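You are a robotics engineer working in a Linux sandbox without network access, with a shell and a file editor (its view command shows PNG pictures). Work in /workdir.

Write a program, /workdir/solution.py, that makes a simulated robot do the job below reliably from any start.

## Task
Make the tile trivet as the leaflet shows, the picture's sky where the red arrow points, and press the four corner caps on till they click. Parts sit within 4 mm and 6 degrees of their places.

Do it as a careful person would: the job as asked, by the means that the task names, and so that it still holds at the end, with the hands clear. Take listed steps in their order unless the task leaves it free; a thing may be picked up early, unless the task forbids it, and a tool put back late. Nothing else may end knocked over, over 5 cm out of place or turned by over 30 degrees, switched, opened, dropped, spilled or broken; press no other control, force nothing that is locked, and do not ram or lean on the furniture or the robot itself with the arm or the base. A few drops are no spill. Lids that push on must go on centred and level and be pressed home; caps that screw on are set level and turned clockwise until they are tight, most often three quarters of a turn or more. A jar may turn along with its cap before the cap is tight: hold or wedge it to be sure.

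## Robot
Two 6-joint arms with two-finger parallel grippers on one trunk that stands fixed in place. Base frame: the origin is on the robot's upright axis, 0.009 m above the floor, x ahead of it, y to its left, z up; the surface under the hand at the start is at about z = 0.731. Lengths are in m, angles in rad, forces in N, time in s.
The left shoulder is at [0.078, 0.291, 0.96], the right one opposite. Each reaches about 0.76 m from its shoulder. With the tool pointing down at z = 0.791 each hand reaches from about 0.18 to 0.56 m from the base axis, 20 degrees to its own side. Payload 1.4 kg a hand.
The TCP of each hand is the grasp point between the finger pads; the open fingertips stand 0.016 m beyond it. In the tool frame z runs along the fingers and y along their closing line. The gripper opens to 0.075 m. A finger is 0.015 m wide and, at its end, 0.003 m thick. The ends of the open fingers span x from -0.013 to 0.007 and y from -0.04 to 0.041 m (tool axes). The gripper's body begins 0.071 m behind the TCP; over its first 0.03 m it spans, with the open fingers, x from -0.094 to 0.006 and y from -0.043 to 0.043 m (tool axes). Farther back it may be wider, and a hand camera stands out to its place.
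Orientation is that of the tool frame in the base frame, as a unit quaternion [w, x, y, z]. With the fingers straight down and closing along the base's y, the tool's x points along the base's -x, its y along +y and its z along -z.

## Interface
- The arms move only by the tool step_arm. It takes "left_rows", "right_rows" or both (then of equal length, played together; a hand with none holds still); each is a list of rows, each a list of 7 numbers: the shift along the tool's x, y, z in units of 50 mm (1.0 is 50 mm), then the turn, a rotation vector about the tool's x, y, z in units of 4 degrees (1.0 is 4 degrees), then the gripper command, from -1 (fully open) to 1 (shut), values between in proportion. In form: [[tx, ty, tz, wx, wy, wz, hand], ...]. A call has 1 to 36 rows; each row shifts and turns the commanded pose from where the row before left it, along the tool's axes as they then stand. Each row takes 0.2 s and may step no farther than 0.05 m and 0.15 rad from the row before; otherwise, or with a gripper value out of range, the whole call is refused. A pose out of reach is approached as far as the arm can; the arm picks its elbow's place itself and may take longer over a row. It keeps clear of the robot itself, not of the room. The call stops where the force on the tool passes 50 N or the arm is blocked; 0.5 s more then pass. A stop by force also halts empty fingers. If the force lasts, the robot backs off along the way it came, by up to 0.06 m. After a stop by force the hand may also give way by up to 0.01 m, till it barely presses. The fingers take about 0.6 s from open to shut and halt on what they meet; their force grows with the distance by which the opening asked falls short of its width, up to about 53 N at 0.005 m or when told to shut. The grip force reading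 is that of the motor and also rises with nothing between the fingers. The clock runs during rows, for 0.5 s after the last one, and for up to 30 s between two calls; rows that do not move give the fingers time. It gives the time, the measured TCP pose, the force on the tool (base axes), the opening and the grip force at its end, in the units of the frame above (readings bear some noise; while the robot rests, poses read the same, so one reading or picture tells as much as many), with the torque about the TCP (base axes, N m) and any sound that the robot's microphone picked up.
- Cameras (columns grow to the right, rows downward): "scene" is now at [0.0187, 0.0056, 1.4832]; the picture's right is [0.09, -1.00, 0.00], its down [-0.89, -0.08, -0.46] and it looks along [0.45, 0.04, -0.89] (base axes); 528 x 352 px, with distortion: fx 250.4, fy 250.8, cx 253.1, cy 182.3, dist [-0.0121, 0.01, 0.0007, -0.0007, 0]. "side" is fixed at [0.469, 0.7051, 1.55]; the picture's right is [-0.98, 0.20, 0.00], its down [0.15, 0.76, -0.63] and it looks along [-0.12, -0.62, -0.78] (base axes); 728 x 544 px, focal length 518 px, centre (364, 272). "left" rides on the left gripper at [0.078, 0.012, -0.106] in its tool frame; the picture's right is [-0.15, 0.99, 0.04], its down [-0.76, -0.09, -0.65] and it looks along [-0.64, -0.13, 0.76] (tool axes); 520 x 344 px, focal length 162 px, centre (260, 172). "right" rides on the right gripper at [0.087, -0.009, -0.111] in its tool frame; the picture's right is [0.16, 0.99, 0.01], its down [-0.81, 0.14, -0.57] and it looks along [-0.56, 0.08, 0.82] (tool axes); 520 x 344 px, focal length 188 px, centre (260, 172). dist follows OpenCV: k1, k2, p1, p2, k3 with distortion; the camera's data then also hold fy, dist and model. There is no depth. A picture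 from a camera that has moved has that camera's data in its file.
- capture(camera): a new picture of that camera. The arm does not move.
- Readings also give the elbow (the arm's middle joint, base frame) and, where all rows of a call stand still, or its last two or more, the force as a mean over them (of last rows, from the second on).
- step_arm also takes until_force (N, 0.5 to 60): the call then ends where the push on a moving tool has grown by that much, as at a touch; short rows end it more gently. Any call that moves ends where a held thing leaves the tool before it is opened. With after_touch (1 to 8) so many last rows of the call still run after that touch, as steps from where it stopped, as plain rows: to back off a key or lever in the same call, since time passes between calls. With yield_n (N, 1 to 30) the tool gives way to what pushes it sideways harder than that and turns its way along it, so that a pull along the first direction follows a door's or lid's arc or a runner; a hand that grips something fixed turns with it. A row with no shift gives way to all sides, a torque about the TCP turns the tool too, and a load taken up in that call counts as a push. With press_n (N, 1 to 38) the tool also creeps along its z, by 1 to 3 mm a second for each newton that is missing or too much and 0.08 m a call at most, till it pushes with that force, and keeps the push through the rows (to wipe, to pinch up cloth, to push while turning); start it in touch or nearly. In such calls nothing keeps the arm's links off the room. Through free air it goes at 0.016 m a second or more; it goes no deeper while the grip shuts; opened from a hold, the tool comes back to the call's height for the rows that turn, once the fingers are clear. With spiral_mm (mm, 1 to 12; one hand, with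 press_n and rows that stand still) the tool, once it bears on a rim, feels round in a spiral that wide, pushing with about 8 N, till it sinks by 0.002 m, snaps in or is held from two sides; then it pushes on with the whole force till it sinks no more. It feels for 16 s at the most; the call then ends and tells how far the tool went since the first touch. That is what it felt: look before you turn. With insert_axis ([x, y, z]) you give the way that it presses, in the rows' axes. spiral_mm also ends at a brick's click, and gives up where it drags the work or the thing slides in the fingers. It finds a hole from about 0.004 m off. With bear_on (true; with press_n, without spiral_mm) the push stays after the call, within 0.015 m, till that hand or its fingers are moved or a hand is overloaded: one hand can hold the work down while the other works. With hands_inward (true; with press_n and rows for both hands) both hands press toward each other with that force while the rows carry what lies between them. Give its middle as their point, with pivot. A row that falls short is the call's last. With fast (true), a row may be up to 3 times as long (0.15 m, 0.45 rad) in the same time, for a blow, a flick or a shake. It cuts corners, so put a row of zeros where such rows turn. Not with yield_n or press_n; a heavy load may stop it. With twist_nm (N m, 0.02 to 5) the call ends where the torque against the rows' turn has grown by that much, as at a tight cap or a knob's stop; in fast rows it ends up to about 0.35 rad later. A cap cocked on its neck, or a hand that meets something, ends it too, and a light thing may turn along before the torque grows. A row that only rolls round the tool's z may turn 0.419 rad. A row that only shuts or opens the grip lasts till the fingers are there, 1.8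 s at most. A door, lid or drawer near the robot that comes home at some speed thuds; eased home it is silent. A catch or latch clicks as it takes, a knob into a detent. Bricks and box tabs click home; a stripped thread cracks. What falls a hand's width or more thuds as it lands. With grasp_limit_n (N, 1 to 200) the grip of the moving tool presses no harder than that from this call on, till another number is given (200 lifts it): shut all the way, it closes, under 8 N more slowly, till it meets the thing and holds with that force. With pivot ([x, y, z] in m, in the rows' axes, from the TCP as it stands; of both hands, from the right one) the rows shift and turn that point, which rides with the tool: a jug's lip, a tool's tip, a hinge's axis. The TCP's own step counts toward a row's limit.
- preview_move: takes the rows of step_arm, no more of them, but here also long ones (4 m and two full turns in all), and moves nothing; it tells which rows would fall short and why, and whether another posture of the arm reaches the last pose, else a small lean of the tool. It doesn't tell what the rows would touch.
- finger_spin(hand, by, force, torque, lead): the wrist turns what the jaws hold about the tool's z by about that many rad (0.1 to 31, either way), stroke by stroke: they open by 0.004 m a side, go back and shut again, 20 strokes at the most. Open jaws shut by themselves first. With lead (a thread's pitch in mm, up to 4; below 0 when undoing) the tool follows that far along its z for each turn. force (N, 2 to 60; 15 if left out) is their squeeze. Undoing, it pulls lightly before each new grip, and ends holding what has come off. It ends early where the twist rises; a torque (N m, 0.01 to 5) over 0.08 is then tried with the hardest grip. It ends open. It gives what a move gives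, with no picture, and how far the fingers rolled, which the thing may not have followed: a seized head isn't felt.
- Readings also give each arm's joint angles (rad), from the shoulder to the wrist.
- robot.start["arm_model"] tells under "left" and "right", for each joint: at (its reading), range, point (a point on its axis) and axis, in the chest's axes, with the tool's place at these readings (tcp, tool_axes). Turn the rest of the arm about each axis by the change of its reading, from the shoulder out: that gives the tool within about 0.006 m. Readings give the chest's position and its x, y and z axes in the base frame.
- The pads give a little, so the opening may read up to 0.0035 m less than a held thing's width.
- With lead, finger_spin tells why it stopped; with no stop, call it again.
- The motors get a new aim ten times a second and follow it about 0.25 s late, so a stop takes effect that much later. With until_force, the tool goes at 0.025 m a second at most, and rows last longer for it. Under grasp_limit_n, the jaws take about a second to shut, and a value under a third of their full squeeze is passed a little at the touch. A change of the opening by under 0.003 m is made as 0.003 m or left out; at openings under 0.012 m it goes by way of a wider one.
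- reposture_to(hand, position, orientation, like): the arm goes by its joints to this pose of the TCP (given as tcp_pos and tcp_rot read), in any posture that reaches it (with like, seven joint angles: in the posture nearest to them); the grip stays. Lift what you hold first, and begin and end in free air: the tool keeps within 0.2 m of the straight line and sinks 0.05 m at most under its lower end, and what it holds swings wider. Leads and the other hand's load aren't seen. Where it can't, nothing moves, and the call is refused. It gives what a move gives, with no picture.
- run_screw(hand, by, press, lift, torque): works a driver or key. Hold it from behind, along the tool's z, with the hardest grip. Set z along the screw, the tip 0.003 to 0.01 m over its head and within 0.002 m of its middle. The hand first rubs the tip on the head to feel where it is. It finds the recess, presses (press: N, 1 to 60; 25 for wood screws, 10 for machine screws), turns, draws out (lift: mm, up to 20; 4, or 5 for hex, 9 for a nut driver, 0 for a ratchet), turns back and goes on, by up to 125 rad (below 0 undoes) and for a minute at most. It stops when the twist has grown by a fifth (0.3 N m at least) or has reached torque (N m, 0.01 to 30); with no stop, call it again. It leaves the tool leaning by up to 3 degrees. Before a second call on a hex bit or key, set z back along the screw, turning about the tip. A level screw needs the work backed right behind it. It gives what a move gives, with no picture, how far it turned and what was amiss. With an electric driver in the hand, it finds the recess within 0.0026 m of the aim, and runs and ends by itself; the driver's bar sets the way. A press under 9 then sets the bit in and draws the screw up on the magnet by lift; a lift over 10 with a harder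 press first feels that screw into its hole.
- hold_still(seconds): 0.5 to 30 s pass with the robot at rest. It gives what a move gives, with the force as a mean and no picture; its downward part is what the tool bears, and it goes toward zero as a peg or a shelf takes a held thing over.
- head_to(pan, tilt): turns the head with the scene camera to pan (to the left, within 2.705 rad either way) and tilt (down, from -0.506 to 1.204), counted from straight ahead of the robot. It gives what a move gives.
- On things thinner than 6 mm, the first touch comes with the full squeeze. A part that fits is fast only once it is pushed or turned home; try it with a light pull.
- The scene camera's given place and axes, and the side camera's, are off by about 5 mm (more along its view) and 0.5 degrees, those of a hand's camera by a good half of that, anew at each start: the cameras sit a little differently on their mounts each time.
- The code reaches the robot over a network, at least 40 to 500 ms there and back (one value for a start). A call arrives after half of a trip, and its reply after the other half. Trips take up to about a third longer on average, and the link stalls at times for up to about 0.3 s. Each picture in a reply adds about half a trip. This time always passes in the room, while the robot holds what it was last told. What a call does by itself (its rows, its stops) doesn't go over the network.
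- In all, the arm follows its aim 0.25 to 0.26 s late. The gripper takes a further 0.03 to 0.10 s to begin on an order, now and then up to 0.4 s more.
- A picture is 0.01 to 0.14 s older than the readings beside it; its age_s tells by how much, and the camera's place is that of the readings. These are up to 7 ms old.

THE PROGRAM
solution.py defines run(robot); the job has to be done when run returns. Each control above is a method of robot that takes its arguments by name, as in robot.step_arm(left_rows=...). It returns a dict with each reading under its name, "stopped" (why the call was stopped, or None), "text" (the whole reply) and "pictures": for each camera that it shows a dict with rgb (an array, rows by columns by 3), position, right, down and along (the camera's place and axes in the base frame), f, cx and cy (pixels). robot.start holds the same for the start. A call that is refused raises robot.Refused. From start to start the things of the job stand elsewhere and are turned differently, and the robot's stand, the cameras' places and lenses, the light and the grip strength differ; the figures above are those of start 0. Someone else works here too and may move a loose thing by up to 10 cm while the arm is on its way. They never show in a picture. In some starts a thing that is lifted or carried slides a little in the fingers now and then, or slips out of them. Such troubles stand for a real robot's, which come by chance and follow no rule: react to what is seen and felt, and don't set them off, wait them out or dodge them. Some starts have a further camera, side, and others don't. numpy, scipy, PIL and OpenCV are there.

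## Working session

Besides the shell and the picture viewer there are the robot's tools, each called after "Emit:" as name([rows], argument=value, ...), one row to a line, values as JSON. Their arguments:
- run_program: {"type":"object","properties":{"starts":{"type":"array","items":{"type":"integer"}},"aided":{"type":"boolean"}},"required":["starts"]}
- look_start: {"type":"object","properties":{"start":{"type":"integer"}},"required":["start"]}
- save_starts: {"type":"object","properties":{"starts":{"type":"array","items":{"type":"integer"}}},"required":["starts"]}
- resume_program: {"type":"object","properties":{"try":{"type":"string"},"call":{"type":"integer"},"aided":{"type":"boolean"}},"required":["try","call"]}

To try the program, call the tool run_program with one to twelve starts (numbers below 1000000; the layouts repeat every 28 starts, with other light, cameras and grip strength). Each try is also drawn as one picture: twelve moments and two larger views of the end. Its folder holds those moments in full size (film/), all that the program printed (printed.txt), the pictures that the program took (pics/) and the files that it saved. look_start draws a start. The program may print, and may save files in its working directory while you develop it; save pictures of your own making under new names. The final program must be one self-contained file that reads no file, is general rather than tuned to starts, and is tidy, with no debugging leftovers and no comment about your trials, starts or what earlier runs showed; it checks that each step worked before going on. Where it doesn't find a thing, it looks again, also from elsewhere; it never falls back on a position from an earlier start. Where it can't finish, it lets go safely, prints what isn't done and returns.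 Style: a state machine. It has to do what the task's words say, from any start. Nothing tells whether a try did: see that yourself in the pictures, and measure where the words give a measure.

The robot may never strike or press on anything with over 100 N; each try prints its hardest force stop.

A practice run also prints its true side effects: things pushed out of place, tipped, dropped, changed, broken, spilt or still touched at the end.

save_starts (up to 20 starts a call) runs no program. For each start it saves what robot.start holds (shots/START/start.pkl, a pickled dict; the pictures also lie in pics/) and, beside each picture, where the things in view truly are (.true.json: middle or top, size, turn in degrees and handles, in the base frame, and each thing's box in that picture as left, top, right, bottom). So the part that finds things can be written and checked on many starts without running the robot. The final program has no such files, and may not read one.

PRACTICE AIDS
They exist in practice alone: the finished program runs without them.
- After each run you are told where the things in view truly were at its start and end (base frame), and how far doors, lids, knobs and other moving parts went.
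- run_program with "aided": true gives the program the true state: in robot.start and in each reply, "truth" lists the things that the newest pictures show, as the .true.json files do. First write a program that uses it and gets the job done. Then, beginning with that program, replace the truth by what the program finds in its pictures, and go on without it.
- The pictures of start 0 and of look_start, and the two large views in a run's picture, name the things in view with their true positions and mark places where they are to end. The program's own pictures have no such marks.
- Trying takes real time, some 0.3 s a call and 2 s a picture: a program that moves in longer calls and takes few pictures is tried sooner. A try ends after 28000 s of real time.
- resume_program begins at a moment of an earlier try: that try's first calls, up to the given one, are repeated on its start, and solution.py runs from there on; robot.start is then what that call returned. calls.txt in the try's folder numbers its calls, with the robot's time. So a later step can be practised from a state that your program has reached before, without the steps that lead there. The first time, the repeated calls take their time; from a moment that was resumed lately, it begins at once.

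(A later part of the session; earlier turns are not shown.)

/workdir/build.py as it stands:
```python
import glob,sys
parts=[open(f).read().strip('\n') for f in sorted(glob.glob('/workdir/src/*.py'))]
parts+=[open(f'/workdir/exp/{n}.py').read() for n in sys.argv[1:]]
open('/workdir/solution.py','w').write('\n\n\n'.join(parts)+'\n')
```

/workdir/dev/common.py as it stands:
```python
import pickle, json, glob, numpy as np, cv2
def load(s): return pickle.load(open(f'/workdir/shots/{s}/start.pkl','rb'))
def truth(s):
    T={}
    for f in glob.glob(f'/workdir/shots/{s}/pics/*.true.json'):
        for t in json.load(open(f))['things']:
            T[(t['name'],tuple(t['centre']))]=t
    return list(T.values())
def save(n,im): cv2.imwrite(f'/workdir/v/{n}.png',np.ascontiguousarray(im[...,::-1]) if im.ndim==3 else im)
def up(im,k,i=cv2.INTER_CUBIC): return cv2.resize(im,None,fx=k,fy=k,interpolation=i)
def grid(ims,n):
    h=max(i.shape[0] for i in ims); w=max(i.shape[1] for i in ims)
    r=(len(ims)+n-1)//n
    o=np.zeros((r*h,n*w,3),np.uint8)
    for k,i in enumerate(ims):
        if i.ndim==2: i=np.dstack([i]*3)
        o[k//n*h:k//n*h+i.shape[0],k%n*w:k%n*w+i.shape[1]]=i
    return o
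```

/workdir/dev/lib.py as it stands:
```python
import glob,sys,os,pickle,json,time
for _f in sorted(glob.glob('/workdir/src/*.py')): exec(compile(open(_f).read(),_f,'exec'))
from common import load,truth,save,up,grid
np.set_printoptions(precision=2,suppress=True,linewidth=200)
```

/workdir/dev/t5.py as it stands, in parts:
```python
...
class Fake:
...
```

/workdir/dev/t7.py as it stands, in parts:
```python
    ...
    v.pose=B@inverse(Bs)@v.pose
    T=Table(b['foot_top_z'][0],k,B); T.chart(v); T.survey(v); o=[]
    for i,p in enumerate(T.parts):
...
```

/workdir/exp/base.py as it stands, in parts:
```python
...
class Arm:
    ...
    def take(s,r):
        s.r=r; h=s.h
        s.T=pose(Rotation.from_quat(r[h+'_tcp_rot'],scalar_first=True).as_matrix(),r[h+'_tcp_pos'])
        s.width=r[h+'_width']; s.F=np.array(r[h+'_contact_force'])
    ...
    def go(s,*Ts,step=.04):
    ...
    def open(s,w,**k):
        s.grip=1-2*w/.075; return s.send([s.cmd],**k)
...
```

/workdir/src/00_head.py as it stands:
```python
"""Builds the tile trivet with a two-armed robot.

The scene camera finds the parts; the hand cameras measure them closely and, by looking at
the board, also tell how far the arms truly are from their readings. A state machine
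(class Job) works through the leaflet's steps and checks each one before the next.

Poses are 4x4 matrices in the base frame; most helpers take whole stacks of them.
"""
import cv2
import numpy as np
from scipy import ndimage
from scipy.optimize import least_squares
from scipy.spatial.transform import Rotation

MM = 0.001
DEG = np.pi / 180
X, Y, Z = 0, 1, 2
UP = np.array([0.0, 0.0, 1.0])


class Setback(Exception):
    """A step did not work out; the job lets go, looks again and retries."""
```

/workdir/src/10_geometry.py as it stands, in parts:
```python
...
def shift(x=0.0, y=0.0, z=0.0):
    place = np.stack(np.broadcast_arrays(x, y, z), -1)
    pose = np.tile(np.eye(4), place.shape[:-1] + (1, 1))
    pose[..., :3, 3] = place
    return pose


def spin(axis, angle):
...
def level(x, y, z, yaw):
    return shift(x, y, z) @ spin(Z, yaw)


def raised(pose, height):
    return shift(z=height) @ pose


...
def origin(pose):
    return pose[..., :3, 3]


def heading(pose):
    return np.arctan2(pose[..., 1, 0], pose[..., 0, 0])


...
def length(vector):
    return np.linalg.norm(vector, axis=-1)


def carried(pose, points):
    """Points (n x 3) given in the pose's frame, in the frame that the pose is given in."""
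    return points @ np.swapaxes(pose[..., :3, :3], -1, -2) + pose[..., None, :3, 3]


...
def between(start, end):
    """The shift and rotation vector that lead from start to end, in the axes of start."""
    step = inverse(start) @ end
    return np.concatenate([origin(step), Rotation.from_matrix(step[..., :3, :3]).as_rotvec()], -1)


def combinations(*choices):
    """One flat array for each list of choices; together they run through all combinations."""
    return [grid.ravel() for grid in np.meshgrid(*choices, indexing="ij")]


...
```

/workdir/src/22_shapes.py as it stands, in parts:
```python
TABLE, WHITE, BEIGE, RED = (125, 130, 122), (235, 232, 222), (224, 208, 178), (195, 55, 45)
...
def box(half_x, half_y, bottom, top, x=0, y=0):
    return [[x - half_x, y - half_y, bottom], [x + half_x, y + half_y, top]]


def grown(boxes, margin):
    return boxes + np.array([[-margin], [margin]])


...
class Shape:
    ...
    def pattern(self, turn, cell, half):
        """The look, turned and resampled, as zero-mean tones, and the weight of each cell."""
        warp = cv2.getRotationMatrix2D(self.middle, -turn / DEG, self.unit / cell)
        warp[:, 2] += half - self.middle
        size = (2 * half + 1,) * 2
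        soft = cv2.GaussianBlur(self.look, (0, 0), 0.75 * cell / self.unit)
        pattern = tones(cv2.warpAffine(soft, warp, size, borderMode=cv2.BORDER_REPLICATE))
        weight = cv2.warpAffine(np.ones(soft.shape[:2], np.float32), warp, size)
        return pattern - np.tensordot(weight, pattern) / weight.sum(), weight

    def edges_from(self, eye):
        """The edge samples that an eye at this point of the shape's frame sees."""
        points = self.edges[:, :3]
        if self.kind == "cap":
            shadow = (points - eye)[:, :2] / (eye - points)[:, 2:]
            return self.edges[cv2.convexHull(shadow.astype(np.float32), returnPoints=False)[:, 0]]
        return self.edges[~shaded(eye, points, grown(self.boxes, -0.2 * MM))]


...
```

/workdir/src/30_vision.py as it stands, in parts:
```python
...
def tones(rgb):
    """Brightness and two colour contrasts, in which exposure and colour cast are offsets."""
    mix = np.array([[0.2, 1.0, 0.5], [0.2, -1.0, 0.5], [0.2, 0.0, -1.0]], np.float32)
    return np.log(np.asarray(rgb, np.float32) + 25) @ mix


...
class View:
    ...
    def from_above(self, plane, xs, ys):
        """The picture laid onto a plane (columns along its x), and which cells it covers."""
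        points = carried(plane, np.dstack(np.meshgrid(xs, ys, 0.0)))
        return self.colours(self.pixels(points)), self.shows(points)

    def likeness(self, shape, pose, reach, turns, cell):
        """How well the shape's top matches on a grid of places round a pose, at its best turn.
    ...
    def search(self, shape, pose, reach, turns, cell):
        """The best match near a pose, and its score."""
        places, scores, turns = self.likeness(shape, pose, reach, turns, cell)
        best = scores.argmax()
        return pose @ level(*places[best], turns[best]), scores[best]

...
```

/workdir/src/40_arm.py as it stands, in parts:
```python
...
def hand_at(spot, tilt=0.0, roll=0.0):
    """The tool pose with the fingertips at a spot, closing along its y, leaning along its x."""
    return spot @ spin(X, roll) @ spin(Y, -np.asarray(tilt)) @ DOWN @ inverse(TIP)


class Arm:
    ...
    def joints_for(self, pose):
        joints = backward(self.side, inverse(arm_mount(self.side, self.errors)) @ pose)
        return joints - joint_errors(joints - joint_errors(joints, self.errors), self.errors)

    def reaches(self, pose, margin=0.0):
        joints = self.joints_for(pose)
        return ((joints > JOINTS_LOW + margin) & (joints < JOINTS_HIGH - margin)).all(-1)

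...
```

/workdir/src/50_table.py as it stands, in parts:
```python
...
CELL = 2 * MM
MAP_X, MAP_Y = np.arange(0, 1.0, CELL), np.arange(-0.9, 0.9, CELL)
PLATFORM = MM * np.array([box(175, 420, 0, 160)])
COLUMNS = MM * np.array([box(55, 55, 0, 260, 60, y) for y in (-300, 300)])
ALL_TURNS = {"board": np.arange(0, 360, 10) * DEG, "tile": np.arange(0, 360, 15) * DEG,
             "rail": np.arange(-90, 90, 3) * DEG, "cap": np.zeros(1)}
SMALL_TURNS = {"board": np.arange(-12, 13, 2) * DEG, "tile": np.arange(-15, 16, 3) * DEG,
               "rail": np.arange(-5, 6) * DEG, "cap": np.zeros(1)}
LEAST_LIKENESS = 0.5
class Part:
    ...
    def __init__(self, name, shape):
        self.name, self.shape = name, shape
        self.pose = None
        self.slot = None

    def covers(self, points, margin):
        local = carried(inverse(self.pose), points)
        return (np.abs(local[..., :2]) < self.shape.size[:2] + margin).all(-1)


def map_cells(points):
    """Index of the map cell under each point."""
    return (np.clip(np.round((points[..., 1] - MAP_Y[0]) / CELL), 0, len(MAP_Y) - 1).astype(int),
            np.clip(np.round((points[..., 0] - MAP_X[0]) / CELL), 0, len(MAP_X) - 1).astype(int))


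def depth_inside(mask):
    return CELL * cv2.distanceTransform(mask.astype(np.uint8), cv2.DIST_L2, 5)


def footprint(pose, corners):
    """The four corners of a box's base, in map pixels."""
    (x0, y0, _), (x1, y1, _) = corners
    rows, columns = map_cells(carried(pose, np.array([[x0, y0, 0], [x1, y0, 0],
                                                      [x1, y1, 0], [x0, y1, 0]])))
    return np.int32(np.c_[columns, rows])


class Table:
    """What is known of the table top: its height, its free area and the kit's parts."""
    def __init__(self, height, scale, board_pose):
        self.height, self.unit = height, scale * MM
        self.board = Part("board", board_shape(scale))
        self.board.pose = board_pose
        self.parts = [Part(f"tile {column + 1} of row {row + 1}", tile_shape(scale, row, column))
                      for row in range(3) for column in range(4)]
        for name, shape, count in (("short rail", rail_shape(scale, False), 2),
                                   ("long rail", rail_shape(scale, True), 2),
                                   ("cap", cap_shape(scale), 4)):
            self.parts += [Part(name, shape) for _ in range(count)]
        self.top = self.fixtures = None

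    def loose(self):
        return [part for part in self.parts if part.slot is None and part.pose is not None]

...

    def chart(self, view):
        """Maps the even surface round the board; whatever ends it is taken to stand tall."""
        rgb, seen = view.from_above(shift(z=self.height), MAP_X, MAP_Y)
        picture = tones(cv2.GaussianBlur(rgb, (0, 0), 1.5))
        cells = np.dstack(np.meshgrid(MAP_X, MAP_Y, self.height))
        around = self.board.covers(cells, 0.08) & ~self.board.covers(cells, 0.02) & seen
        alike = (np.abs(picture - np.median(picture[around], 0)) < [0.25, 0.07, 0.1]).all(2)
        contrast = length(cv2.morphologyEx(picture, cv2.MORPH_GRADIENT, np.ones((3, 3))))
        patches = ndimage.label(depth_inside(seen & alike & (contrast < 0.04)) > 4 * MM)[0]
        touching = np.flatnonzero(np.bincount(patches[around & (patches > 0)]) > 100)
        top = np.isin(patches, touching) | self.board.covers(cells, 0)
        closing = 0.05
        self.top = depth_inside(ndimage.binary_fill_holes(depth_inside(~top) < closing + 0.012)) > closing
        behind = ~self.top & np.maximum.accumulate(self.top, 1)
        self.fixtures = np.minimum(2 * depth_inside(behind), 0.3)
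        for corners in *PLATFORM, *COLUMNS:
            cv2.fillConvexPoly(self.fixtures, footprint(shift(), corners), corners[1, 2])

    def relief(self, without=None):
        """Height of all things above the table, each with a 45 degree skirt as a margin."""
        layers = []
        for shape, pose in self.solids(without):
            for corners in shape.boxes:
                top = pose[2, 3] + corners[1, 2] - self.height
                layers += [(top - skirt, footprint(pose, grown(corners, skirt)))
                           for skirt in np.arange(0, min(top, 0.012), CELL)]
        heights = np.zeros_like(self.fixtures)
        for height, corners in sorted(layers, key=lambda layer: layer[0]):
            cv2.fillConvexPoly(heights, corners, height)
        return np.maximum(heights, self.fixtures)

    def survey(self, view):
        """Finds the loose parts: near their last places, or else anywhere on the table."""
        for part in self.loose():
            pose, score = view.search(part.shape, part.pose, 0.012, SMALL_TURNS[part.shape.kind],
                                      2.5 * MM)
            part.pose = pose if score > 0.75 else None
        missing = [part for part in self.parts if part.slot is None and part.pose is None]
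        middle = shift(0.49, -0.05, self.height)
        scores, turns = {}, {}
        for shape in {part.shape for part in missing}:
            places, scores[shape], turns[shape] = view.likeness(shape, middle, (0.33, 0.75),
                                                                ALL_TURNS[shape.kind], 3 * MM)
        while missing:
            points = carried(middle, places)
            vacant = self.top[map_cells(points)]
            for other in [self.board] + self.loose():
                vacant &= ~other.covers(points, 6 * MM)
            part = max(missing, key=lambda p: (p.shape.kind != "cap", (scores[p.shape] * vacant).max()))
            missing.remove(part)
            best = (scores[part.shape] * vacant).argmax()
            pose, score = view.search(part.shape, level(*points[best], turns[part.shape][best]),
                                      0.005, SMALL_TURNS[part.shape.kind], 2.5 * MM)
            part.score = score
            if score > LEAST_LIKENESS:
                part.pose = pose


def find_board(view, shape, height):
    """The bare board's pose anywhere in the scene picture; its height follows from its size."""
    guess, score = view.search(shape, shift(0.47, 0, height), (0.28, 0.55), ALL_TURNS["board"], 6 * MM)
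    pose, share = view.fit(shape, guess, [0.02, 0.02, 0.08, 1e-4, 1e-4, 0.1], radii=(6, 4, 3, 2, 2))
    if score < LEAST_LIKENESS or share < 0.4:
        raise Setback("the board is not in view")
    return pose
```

View /workdir/v/a.png

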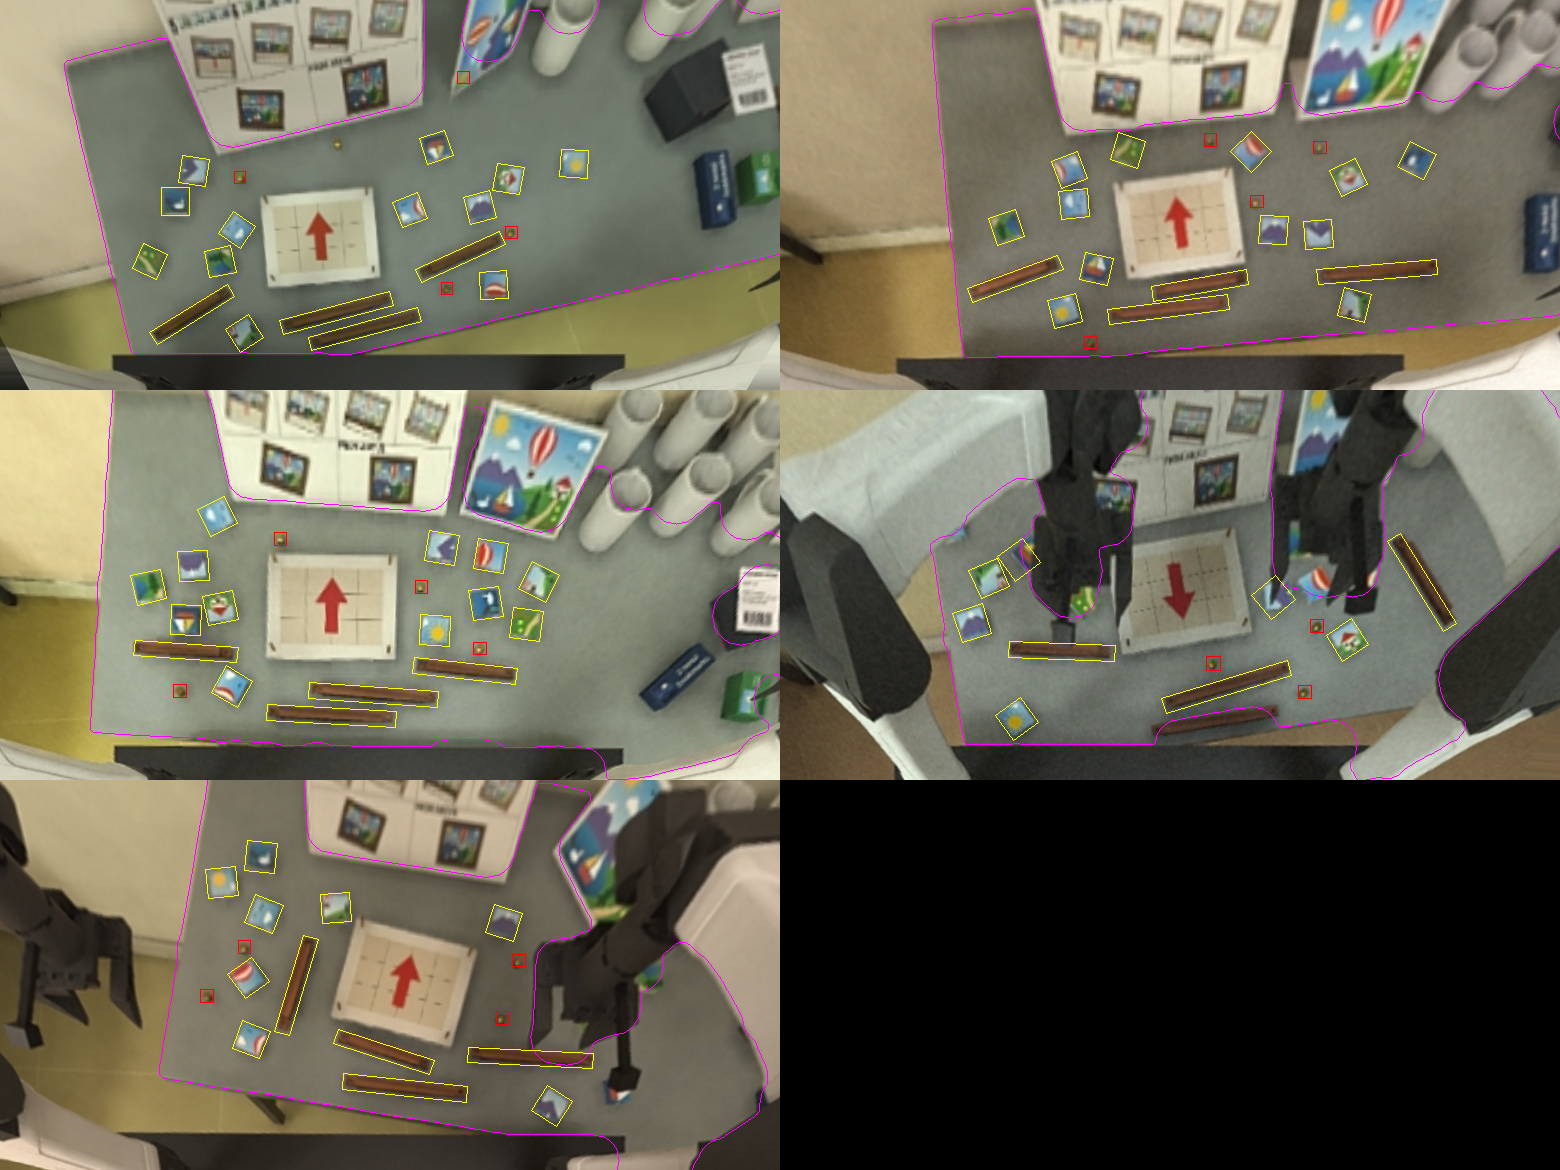

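```bash
cd /workdir && python - <<'E'
p='src/22_shapes.py'; s=open(p).read()
s=s.replace('''        weight = cv2.warpAffine(np.ones''','''        pattern[..., 1:] = cv2.GaussianBlur(pattern, (0, 0), 0.9)[..., 1:]  # cameras smear colour
        weight = cv2.warpAffine(np.ones''')
s=s.replace('''    def edges_from''','''    def joined(self, other, slot):
        """This shape with another one built in, square to its axes."""
        whole = copy.deepcopy(self)
        whole.boxes = np.r_[self.boxes, np.sort(carried(slot, other.boxes), 1)]
        if other.kind == "rail":
            edges = other.edges
            whole.edges = np.r_[self.edges, np.c_[carried(slot, edges[:, :3]),
                                                  edges[:, 3:6] @ slot[:3, :3].T, edges[:, 6:]]]
        warp = cv2.getRotationMatrix2D(other.middle, -heading(slot) / DEG, 1)
        warp[:, 2] += self.middle - other.middle + origin(slot)[:2] / self.unit
        look = cv2.warpAffine(other.look, warp, self.look.shape[1::-1], flags=cv2.INTER_NEAREST,
                              borderValue=TABLE)
        whole.look = np.where((look == TABLE).all(2, keepdims=True), self.look, look)
        return whole

    def edges_from''')
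open(p,'w').write(s)
p='src/00_head.py'; s=open(p).read(); s=s.replace('import cv2','import copy\n\nimport cv2'); open(p,'w').write(s)
p='src/50_table.py'; s=open(p).read()
a=s.index('    def chart'); b=s.index('    def relief'); c=s.index('    def survey'); d=s.index('def find_board')
s=s[:a]+'''    def find_surface(self, view):
        """Maps the bare table: the even surface that surrounds the board."""
        rgb, seen = view.from_above(shift(z=self.height), MAP_X, MAP_Y)
        picture = tones(cv2.GaussianBlur(rgb, (0, 0), 1.5))
        around = self.area([self.board], 0.08) & ~self.area([self.board], 0.02) & seen
        alike = (np.abs(picture - np.median(picture[around], 0)) < [0.3, 0.07, 0.1]).all(2)
        contrast = length(cv2.morphologyEx(picture, cv2.MORPH_GRADIENT, np.ones((3, 3))))
        patches = ndimage.label(depth_inside(seen & alike & (contrast < 0.04)) > 4 * MM)[0]
        touching = np.flatnonzero(np.bincount(patches[around & (patches > 0)]) > 50)
        span = np.zeros(patches.shape, np.uint8)
        core = np.isin(patches, touching).astype(np.uint8)
        cv2.fillConvexPoly(span, cv2.convexHull(cv2.findNonZero(core)), 1)
        near = MAP_X < self.board.pose[0, 3] + 0.1
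        self.bare = depth_inside(~((core > 0) | (patches > 0) & (span > 0) & near)) < 0.01

    def find_fixtures(self):
        """Maps what is neither table nor kit; behind the table's near edge it may stand tall."""
        top = self.bare | self.area([self.board] + self.loose(), 0.015)
        self.top = depth_inside(depth_inside(~top) < 0.018) > 0.018
        behind = ~self.top & np.maximum.accumulate(self.top, 1)
        self.fixtures = np.minimum(2 * depth_inside(behind), 0.3)
        for corners in *PLATFORM, *COLUMNS:
            cv2.fillConvexPoly(self.fixtures, footprint(shift(), corners), corners[1, 2])

    def area(self, parts, margin):
        """The map cells under these parts."""
        mask = np.zeros((len(MAP_Y), len(MAP_X)), np.uint8)
        for part in parts:
            for corners in part.shape.boxes:
                cv2.fillConvexPoly(mask, footprint(part.pose, grown(corners, margin)), 1)
        return mask > 0

'''+s[b:c]+'''    def survey(self, view):
        """Finds the loose parts: near their last places, or else anywhere on the table."""
        for part in self.loose():
            pose, score = view.search(part.shape, part.pose, 0.012, SMALL_TURNS[part.shape.kind], 3 * MM)
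            part.pose = pose if score > part.score - 0.12 else None
        missing = [part for part in self.parts if part.slot is None and part.pose is None]
        middle = shift(0.49, -0.05, self.height)
        openness = cv2.blur(self.bare.astype(np.float32), (45, 45))
        scores, turns = {}, {}
        for shape in {part.shape for part in missing}:
            places, scores[shape], turns[shape] = view.likeness(shape, middle, (0.33, 0.75),
                                                                ALL_TURNS[shape.kind], 4 * MM)
            points = carried(middle, places)
            scores[shape] -= np.maximum(0.35 - openness[map_cells(points)], 0)
            for doubted, spot in self.false_finds:
                scores[shape] -= 0.15 * (doubted is shape) * (length(points - spot) < 0.015)
        while missing:
            vacant = ~self.area([self.board] + self.loose(), 6 * MM)[map_cells(points)]
            part = max(missing, key=lambda p: (p.shape.kind != "cap", (scores[p.shape] * vacant).max()))
            missing.remove(part)
            best = (scores[part.shape] * vacant).argmax()
            pose, part.score = view.search(part.shape, level(*points[best], turns[part.shape][best]),
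                                           0.004, SMALL_TURNS[part.shape.kind], 3 * MM)
            if part.score > LEAST_LIKENESS:
                part.pose = pose


'''+s[d:]
s=s.replace("self.top = self.fixtures = None","self.bare = self.top = self.fixtures = None\n        self.false_finds = []").replace("        self.slot = None\n","        self.slot = None\n        self.score = 0.0\n")
a=s.index('\n    def covers'); b=s.index('\n\ndef map_cells'); s=s[:a]+s[b:]
s=s.replace('box(175, 420, 0, 160)','box(175, 445, 0, 150)')
open(p,'w').write(s)
s=open('dev/t7.py').read().replace("T.chart(v); T.survey(v)","T.find_surface(v); T.survey(v); T.find_fixtures()"); open('dev/t7.py','w').write(s)
E
cd dev && python t7.py p0 p10 p21 11
cat > ../exp/e5.py <<'E'
def run(robot):
    a=Arm(robot,'left'); b=Arm(robot,'right')
    b.go(hand_at(level(.3,-.45,.95,-.5)),.04)
    a.go(hand_at(level(.33,.1,.80,0)),.04)
    def pv(T):
        s=between(a.reading,T)/ROW_UNITS
        return robot.preview_move(left_rows=[[*s.tolist(),0.]])
    r=pv(hand_at(level(.2,.1,.74,0))); print({k:v for k,v in r.items() if k!='pictures'})
    r=pv(hand_at(level(.35,.1,.74,0))); print({k:v for k,v in r.items() if k!='pictures'}); ok=r['text'][:25]
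    for y,z,yaw in((.05,.735,0),(.05,.77,0),(.05,.8,0),(.05,.735,-1.57),(.05,.8,-1.57),(.05,.86,-1.57),(.3,.735,0),(.3,.82,0),(.3,.735,1.57),(.3,.735,-1.57)):
        lo,hi=.1,.35
        for i in range(7):
            m=(lo+hi)/2; t=pv(hand_at(level(m,y,z,yaw)))['text']
            if t[:25]==ok: hi=m
            else: lo=m; why=t
        print(y,z,yaw,round(hi,3),why[20:110])
E
cd .. && python build.py e5
```

```text
p0 8.2s .78(3,0) .91(0,-2) .93(1,0) .87(0,2) .92(1,0) .88(0,0) .87(2,0) .83(2,0) .78(2,0) .76(1,5) .91(1,0) .80 .92(3,0) .85(4,0) .89(2,0) .89(3,0) .93 .90 .86 .83
p10 8.0s .88(3,-2) .89(3,0) .86(1,4) .88(4,-4) .93(0,0) .91(2,0) .89(3,0) .78(3,0) .85(5,2) .81(2,2) .91(5,4) .71 .85(7,0) .82(4,1) .88(1,1) .87(2,2) .87 .71 .73 .69
p21 8.3s .95(2,-6) .96(1,-2) .96(2,3) .89(1,0) .89(1,-3) .92(2,0) .92(2,-2) .92(0,0) .89(4,0) .83(1,0) .94(1,0) .87 .89(6,-1) .86(8,-1) .88(3,-1) .88(4,0) .90 .83 .85 .70
11 8.4s .75(3,0) .92(1,1) .89(1,2) .87(3,0) .87(1,-2) .89(3,-1) .85(3,2) .38 .77(3,0) .50(5,-3) .77(4,2) .33 .89(4,0) .89(7,0) .90(3,0) .89(5,-2) .82 .81 .82 .86
```

View /workdir/v/a.png

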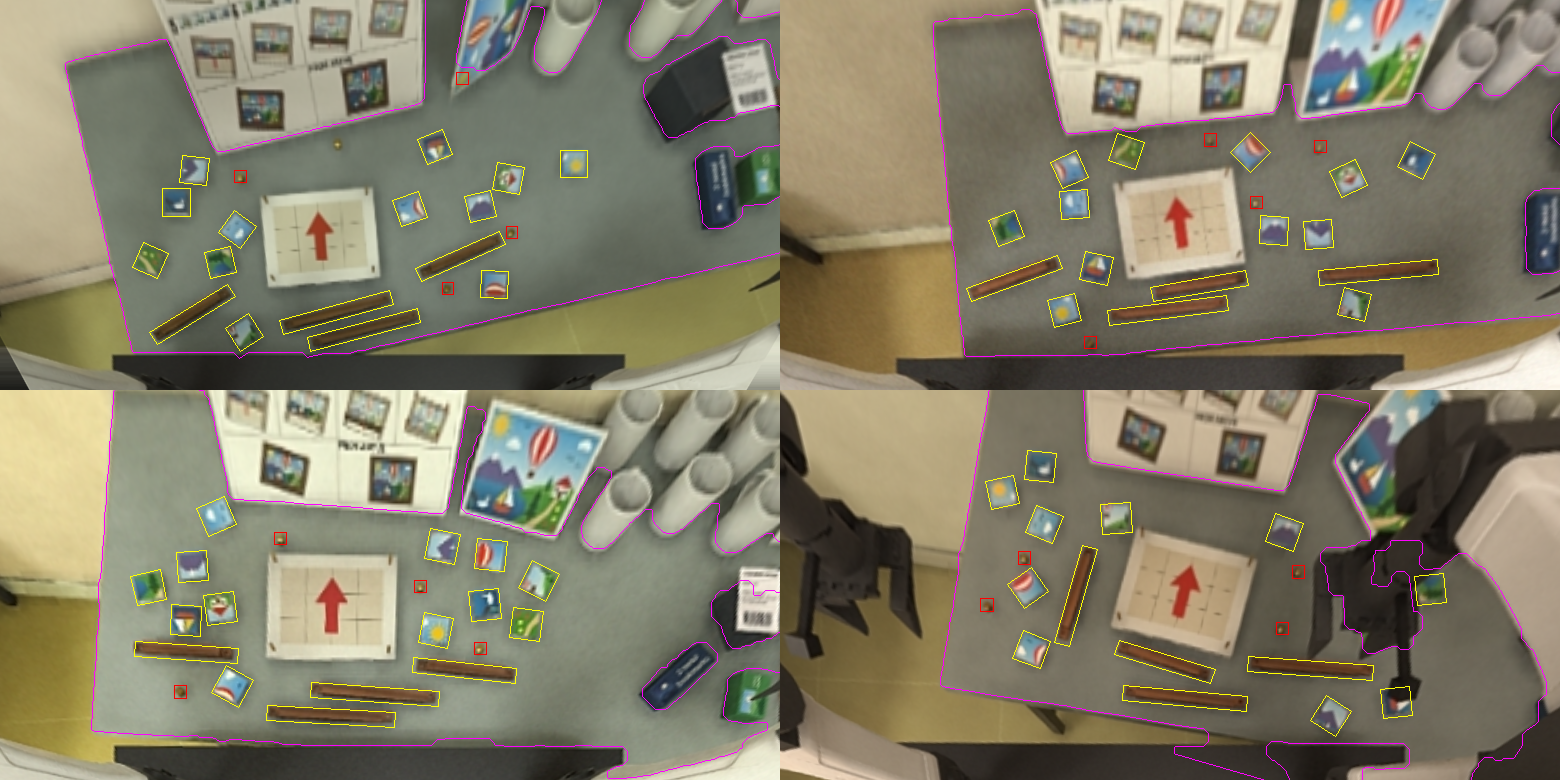

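Emit:
run_program(starts=[21], aided=true)

```text
start 21: the program ran to its end; ended at 25 s after 74 calls; force stops 0; side effects: none; picture: runs/010_start21/film.png
truly, at the start (base frame, m): trivet board middle [0.463, 0.075, 0.76], turned -91.0 degrees; short rail middle [0.378, 0.373, 0.749], turned -93.0 degrees; long rail middle [0.25, 0.076, 0.749], turned -92.0 degrees; short rail middle [0.343, -0.194, 0.749], turned -95.0 degrees; long rail middle [0.294, -0.009, 0.749], turned -94.0 degrees; sun tile middle [0.42, -0.132, 0.747], turned 84.0 degrees; cloud tile middle [0.306, 0.275, 0.747], turned 152.0 degrees; balloon tile middle [0.571, -0.242, 0.747], turned -99.0 degrees; birds tile middle [0.645, 0.305, 0.747], turned 24.0 degrees; peak tile middle [0.546, 0.353, 0.747], turned 96.0 degrees; ridge tile middle [0.588, -0.144, 0.747], turned -11.0 degrees; basket tile middle [0.519, -0.339, 0.747], turned -25.0 degrees; house tile middle [0.462, 0.299, 0.747], turned 100.0 degrees; swan tile middle [0.474, -0.232, 0.747], turned 6.0 degrees; boat tile middle [0.438, 0.368, 0.747], turned 88.0 degrees; fir tile middle [0.502, 0.44, 0.747], turned -78.0 degrees
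truly, at the end (base frame, m): trivet board middle [0.463, 0.075, 0.76], turned -91.0 degrees; short rail middle [0.378, 0.373, 0.749], turned -93.0 degrees; long rail middle [0.25, 0.076, 0.749], turned -92.0 degrees; short rail middle [0.343, -0.194, 0.749], turned -95.0 degrees; long rail middle [0.294, -0.009, 0.749], turned -94.0 degrees; sun tile middle [0.42, -0.132, 0.747], turned 84.0 degrees; cloud tile middle [0.306, 0.275, 0.747], turned 152.0 degrees; balloon tile middle [0.571, -0.242, 0.747], turned -99.0 degrees; birds tile middle [0.645, 0.305, 0.747], turned 24.0 degrees; peak tile middle [0.546, 0.353, 0.747], turned 96.0 degrees; ridge tile middle [0.588, -0.144, 0.747], turned -11.0 degrees; basket tile middle [0.519, -0.339, 0.747], turned -25.0 degrees; house tile middle [0.462, 0.299, 0.747], turned 100.0 degrees; swan tile middle [0.474, -0.232, 0.747], turned 6.0 degrees; boat tile middle [0.438, 0.368, 0.747], turned 88.0 degrees; fir tile middle [0.502, 0.44, 0.747], turned -78.0 degrees
.306, 0.275, 0.747], 'size': [0.051, 0.051, 0.011], 'yaw': 152.0, 'tilt': 0, 'foot_top_z': [0.741, 0.752]}, {'name': 'balloon tile', 'centre': [0.571, -0.242, 0.747], 'size': [0.051, 0.051, 0.011], 'yaw': -99.0, 'tilt': 0, 'foot_top_z': [0.741, 0.752]}, {'name': 'birds tile', 'centre': [0.645, 0.305, 0.747], 'size': [0.051, 0.051, 0.011], 'yaw': 24.0, 'tilt': 0, 'foot_top_z': [0.741, 0.752]}, {'name': 'peak tile', 'centre': [0.546, 0.353, 0.747], 'size': [0.051, 0.051, 0.011], 'yaw': 96.0, 'tilt': 0, 'foot_top_z': [0.741, 0.752]}, {'name': 'ridge tile', 'centre': [0.588, -0.144, 0.747], 'size': [0.051, 0.051, 0.011], 'yaw': -11.0, 'tilt': 0, 'foot_top_z': [0.741, 0.752]}, {'name': 'basket tile', 'centre': [0.519, -0.339, 0.747], 'size': [0.051, 0.051, 0.011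], 'yaw': -25.0, 'tilt': 0, 'foot_top_z': [0.741, 0.752]}, {'name': 'house tile', 'centre': [0.462, 0.299, 0.747], 'size': [0.051, 0.051, 0.011], 'yaw': 100.0, 'tilt': 0, 'foot_top_z': [0.741, 0.752]}, {'name': 'swan tile', 'centre': [0.474, -0.232, 0.747], 'size': [0.051, 0.051, 0.011], 'yaw': 6.0, 'tilt': 0, 'foot_top_z': [0.741, 0.752]}, {'name': 'boat tile', 'centre': [0.438, 0.368, 0.747], 'size': [0.051, 0.051, 0.011], 'yaw': 88.0, 'tilt': 0, 'foot_top_z': [0.741, 0.752]}, {'name': 'fir tile', 'centre': [0.502, 0.44, 0.747], 'size': [0.051, 0.051, 0.011], 'yaw': -78.0, 'tilt': 0, 'foot_top_z': [0.741, 0.752]}]}
0.05 0.735 0 0.256  short: row 1 (row 1: the arm would meet the robot's body; short by 0.003 m and 0.0 rad; n
0.05 0.77 0 0.168  short: row 1 (row 1: the arm would meet the robot's body; short by 0.005 m and 0.0 rad; n
0.05 0.8 0 0.168  short: row 1 (row 1: the arm would meet the robot's body; short by 0.005 m and 0.0 rad; n
0.05 0.735 -1.57 0.227  short: row 1 (row 1: the arm would meet the robot's body; short by 0.003 m and 0.035 rad;
0.05 0.8 -1.57 0.221  short: row 1 (row 1: the arm would meet the robot's body; short by 0.004 m and 0.052 rad;
0.05 0.86 -1.57 0.204  short: row 1 (row 1: the arm would meet the robot's body; short by 0.004 m and 0.035 rad;
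0.3 0.735 0 0.252  short: row 1 (row 1: the arm would meet the robot's body; short by 0.006 m and 0.0 rad; n
0.3 0.82 0 0.227  short: row 1 (row 1: the arm would meet the robot's body; short by 0.007 m and 0.0 rad; n
0.3 0.735 1.57 0.227  short: row 1 (row 1: the arm would meet the robot's body; short by 0.004 m and 0.017 rad;
0.3 0.735 -1.57 0.227  short: row 1 (row 1: the arm would meet the robot's body; short by 0.004 m and 0.035 rad;
```

```bash
cd /workdir && python - <<'E'
p='src/50_table.py'; s=open(p).read()
a=s.index('        missing = [part for part in self.parts if part.slot is None and part.pose is None]'); b=s.index('def find_board')
s=s[:a]+'''        missing = [part for part in self.parts if part.slot is None and part.pose is None]
        self.discover(view, [part for part in missing if part.shape.kind != "cap"], 0.09, 0.35)
        self.discover(view, [part for part in missing if part.shape.kind == "cap"], 0.05, 0.8)

    def discover(self, view, missing, window, least_table):
        """Gives the missing parts the best matches that have enough table in a window round them."""
        middle = shift(0.49, -0.05, self.height)
        known = self.bare | self.area([self.board] + self.loose(), 0.012)
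        table = cv2.blur(known.astype(np.float32), (int(window / CELL),) * 2)
        scores, turns = {}, {}
        for shape in {part.shape for part in missing}:
            places, scores[shape], turns[shape] = view.likeness(shape, middle, (0.33, 0.75),
                                                                ALL_TURNS[shape.kind], 4 * MM)
            points = carried(middle, places)
            scores[shape] -= np.maximum(least_table - table[map_cells(points)], 0)
            for doubted, spot in self.false_finds:
                scores[shape] -= 0.15 * (doubted is shape) * (length(points - spot) < 0.015)
        while missing:
            vacant = ~self.area([self.board] + self.loose(), 6 * MM)[map_cells(points)]
            part = max(missing, key=lambda other: (scores[other.shape] * vacant).max())
            missing.remove(part)
            best = (scores[part.shape] * vacant).argmax()
            pose, part.score = view.search(part.shape, level(*points[best], turns[part.shape][best]),
                                           0.004, SMALL_TURNS[part.shape.kind], 3 * MM)
            if part.score > LEAST_LIKENESS:
                part.pose = pose


'''+s[b:]
s=s.replace('box(175, 445, 0, 150)','box(168, 445, 0, 135)')
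open(p,'w').write(s)
E
cat > src/60_plan.py <<'E'
# ---------------------------------------------------------------- planning

HOVER = 0.045
JAW_ROOM = 0.009
CARRY_TILTS = np.array([-30, -15, 0, 10, 20, 30, 38, 45]) * DEG
BUILD_TILTS = np.array([-10, 0, 5, 10, 15, 20, 25, 30]) * DEG
DETOUR_COST = 4.0
Carry = collections.namedtuple("Carry", "cost arm part grasp goal")


def hand_points(opening):
    """Points on the outside of the gripper and its camera, in the tool's frame."""
    finger = MM * np.array([[7, 0, 16], [-7, 0, 16], [7, 3, 16], [0, 3, 16], [-7, 3, 16], [-17, 3, 6],
                            [-32, 4, -9], [-55, 15, -32], [-90, 30, -71], [7, 12, -9], [7, 30, -52]])
    body = MM * np.array([[6, 46, -75], [0, 46, -105], [-94, 46, -105], [-80, 30, -170],
                          [-10, 35, -170], [85, 25, -92], [103, 25, -105], [45, 10, -125]])
    half = np.r_[finger + [0, opening / 2, 0], body]
    return np.r_[half, half * [1, -1, 1]]


def opening_for(shape):
    return 2 * shape.size[1] + JAW_ROOM


def grasps_for(shape, building):
    """Tool poses in the part's frame, and what each costs.

    For building, tiles are held at their upper and lower edges, and rails so that the
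    hand camera sees one of their holes.
    """
    sides, offsets = np.array([0, 180]), np.zeros(1)
    if shape.kind == "cap":
        sides = np.arange(0, 360, 15)
    elif shape.kind == "tile":
        sides, offsets = (sides, [0.004]) if building else (np.arange(0, 360, 90), [-0.008, 0.004, 0.016])
    else:
        offsets = [shape.size[0] - 0.076] if building else np.linspace(-0.7, 0.7, 7) * shape.size[0]
    side, offset, tilt = combinations(sides * DEG, offsets, BUILD_TILTS if building else CARRY_TILTS)
    corner = 7 * MM * np.sin(tilt)
    spots = spin(Z, side) @ shift(corner - offset, 0, 1.5 * MM + np.abs(corner))
    cost = (tilt / (0.25 if building else 0.5)) ** 2 + 2 * (offset / shape.size[0]) ** 2
    return hand_at(spots, tilt), cost


def effort(table, relief, arm, poses, opening):
    """What it costs to have the hand at these poses: infinite out of reach, high among things."""
    cost = np.full(poses.shape[:-2], np.inf)
    able = arm.reaches(poses, 0.06)
    able[able] = arm.reaches(raised(poses[able], HOVER), 0.06)
    points = carried(poses[able], hand_points(opening))
    intrusion = np.maximum(relief[map_cells(points)] + table.height - points[..., 2], 0).max(-1, initial=0)
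    joints = arm.joints_for(poses[able])
    cost[able] = (np.minimum((intrusion / 0.0025) ** 2, 2000 * intrusion)
                  + 3 * np.maximum(0.8 - joints[:, 2], 0) + 3 * np.maximum(joints[:, 2] - 2.5, 0))
    return cost


def carries(table, part, starts, goals, building):
    """For each arm: the grasps, and the cost of carrying the part from starts to goals with each."""
    grasps, base_cost = grasps_for(part.shape, building)
    relief, opening = table.relief(part), opening_for(part.shape)
    for arm in table.arms:
        yield arm, grasps, (base_cost + effort(table, relief, arm, starts[:, None] @ grasps, opening)[:, None]
                            + effort(table, table.fixtures if building else relief, arm,
                                     goals[:, None] @ grasps, opening))


def best_carry(table, part, goals, building, later=0.0):
    """The cheapest way to bring the part to one of the goals, with what each costs later on."""
    options = []
    for arm, grasps, cost in carries(table, part, part.pose[None], goals, building):
        cost = cost[0] + np.reshape(later, (-1, 1))
        goal, grasp = np.unravel_index(cost.argmin(), cost.shape)
        options.append(Carry(cost.min(), arm, part, grasps[grasp], goals[goal]))
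    return min(options, key=lambda carry: carry.cost)


def resting_places(table, part, reserved=False):
    """Free poses on the table for the part, and what each costs for being cramped."""
    others = [other for other in [table.board] + table.loose() if other is not part]
    room = depth_inside(table.top & ~table.area(others, 0) & ~np.asarray(reserved) & (MAP_X > 0.2))
    turns = {"cap": [0], "tile": np.arange(0, 360, 30), "rail": np.arange(0, 180, 15)}[part.shape.kind]
    x, y, turn = combinations(np.arange(0.24, 0.58, 0.02), np.arange(-0.66, 0.6, 0.02), turns)
    poses = level(x, y, table.height, turn * DEG)
    half_x, half_y, _ = part.shape.size
    body = np.c_[tuple(combinations(np.linspace(-half_x, half_x, 9), [-half_y, 0, half_y], 0))]
    clearance = room[map_cells(carried(poses, body))].min(1)
    chosen = np.random.default_rng(0).permutation(np.flatnonzero(clearance > 0.012))[:1200]
    return poses[chosen], 100 * np.maximum(0.028 - clearance[chosen], 0)


def best_detour(table, part, goals, reserved=False):
    """The cheapest move to a place on the table from which the part can be built in."""
    places, cramped = resting_places(table, part, reserved)
    if not len(places):
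        return Carry(np.inf, None, part, None, None)
    onward = np.min([cost.min((1, 2)) for _, _, cost in carries(table, part, places, goals, True)], 0)
    way = 2 * length(origin(places) - origin(part.pose))
    return best_carry(table, part, places, False, DETOUR_COST + cramped + way + np.minimum(onward, 40))


def leaflet(unit):
    """The steps in their order: the part's name and the poses on the board that it may take."""
    def slots(x, y, z, turns):
        return level(x * unit, y * unit, z * unit, np.array(turns) * DEG)

    side, top = PEGS[1]
    return ([("short rail", slots(x, 0, 0, [90, 270])) for x in (-side, side)]
            + [("long rail", slots(0, top, 0, [0, 180]))]
            + [(f"tile {column + 1} of row {row + 1}",
                slots((column - 1.5) * PITCH, (1 - row) * PITCH, 0, [0]))
               for row in range(3) for column in range(4)]
            + [("long rail", slots(0, -top, 0, [0, 180]))]
            + [("cap", slots(*peg, RAIL_HEIGHT, np.arange(0, 360, 15))) for peg in PEGS])
E
cd dev && cat > t8.py <<'E'
from lib import *
from t5 import Fake
names='sun cloud balloon birds peak ridge basket house swan boat fir path'.split()
def world(st):
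    tr=truth(st); b=[t for t in tr if 'board' in t['name']][0]; k=(b['size'][0]+b['size'][1])/.436; z=b['foot_top_z'][0]
    T=Table(z,k,level(*b['centre'][:2],z+.012*k,b['yaw']*DEG)); T.arms=[Arm(Fake(),h) for h in SHOULDERS]
    for i,p in enumerate(T.parts):
        c=[t for t in tr if t['name']==(names[i]+' tile' if i<12 else p.name)]
        if c: p.pose=level(*c[0]['centre'][:2],z,c[0]['yaw']*DEG); tr.remove(c[0])
    T.bare=np.outer((MAP_Y>-.65)&(MAP_Y<b['centre'][1]+.42),(MAP_X>.19)&(MAP_X<.9)); T.find_fixtures(); return T
if __name__=='__main__':
  for st in range(28):
    T=world(st); o=[]
    for p in T.loose():
        g,c=grasps_for(p.shape,False); r=T.relief(p)
        e=min((effort(T,r,a,p.pose@g,opening_for(p.shape))+c).min() for a in T.arms)
        if e>4: o.append('%s%s:%.0f r%.2f'%(p.name[:5],origin(p.pose)[:2],e,min(length((origin(p.pose)-s)[:2]) for s in SHOULDERS.values())))
    q=[]
    for n,sl in leaflet(T.unit):
        sh=[p.shape for p in T.parts if p.name==n][0]; g,c=grasps_for(sh,True)
        q.append(min((effort(T,T.fixtures,a,(T.board.pose@sl)[:,None]@g,opening_for(sh))+c).min() for a in T.arms))
    print(st,len(T.loose()),origin(T.board.pose)[:2],round(heading(T.board.pose)/DEG),''.join('X' if x>9 else str(int(x)) for x in q),*o)
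E
python t8.py
```

```text
Traceback (most recent call last):
  File "/workdir/dev/t8.py", line 1, in <module>
    from lib import *
  File "/workdir/dev/lib.py", line 2, in <module>
    for _f in sorted(glob.glob('/workdir/src/*.py')): exec(compile(open(_f).read(),_f,'exec'))
                                                      ~~~~^^^^^^^^^^^^^^^^^^^^^^^^^^^^^^^^^^^^
  File "/workdir/src/60_plan.py", line 8, in <module>
    Carry = collections.namedtuple("Carry", "cost arm part grasp goal")
            ^^^^^^^^^^^
NameError: name 'collections' is not defined. Did you forget to import 'collections'?
```

```bash
cd /workdir && sed -i 's/^import copy/import collections\nimport copy/' src/00_head.py && cd dev && python t8.py
```

```text
0 15 [0.42 0.1 ] -85 00000000000000000000
1 15 [0.5  0.09] -78 00100240000000000X00
2 15 [ 0.53 -0.01] -81 00X3XXX0200000003400
3 15 [0.52 0.06] -51 03100240013001300X00 tile [ 0.74 -0.31]:inf r0.68 tile [ 0.78 -0.2 ]:inf r0.72
4 15 [ 0.47 -0.07] -92 00131000000000003000
5 15 [ 0.49 -0.06] 100 000000000000142X0002
6 15 [ 0.5  -0.02] -83 00X13X40000000000300
7 15 [ 0.45 -0.04] -104 00000000000000000000
8 15 [ 0.46 -0.08] -84 00000000000000000000
9 15 [ 0.5  -0.08] -83 00X40000000000003000
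10 15 [ 0.45 -0.06] -82 00000000000000000000
11 15 [ 0.49 -0.07] -105 0014200000000000X000 tile [0.75 0.22]:4 r0.69
12 15 [ 0.51 -0.06] 166 X0010003100X3000000X
13 15 [ 0.52 -0.19] -103 00230000000000004000 tile [0.76 0.05]:inf r0.74 tile [0.78 0.16]:inf r0.73
14 15 [ 0.54 -0.01] -77 01X3XXX024X000002X00 tile [0.76 0.35]:inf r0.70
15 15 [ 0.41 -0.1 ] -104 00000000000000000000
16 15 [ 0.41 -0.2 ] -101 00000000000000000000
17 15 [0.49 0.06] -84 00200240000000000300
18 15 [0.51 0.05] -86 00X00XX0010000000400
19 15 [ 0.48 -0.11] -81 00X00000000000003000
20 15 [0.52 0.11] -91 01X000X0001000000X00
21 15 [0.46 0.07] -91 00100020000000000000
22 15 [0.47 0.12] -83 00000010000000000300 short[0.62 0.23]:inf r0.56
23 15 [0.56 0.07] -91 02XXXXX00XX000204X00
24 15 [0.48 0.03] -91 00400310000000000000
25 15 [0.43 0.04] 96 00000000000000000000
26 15 [ 0.45 -0.07] -73 00200000000000000000
27 15 [ 0.53 -0.03] -79 00X3XXX0000000003400
```

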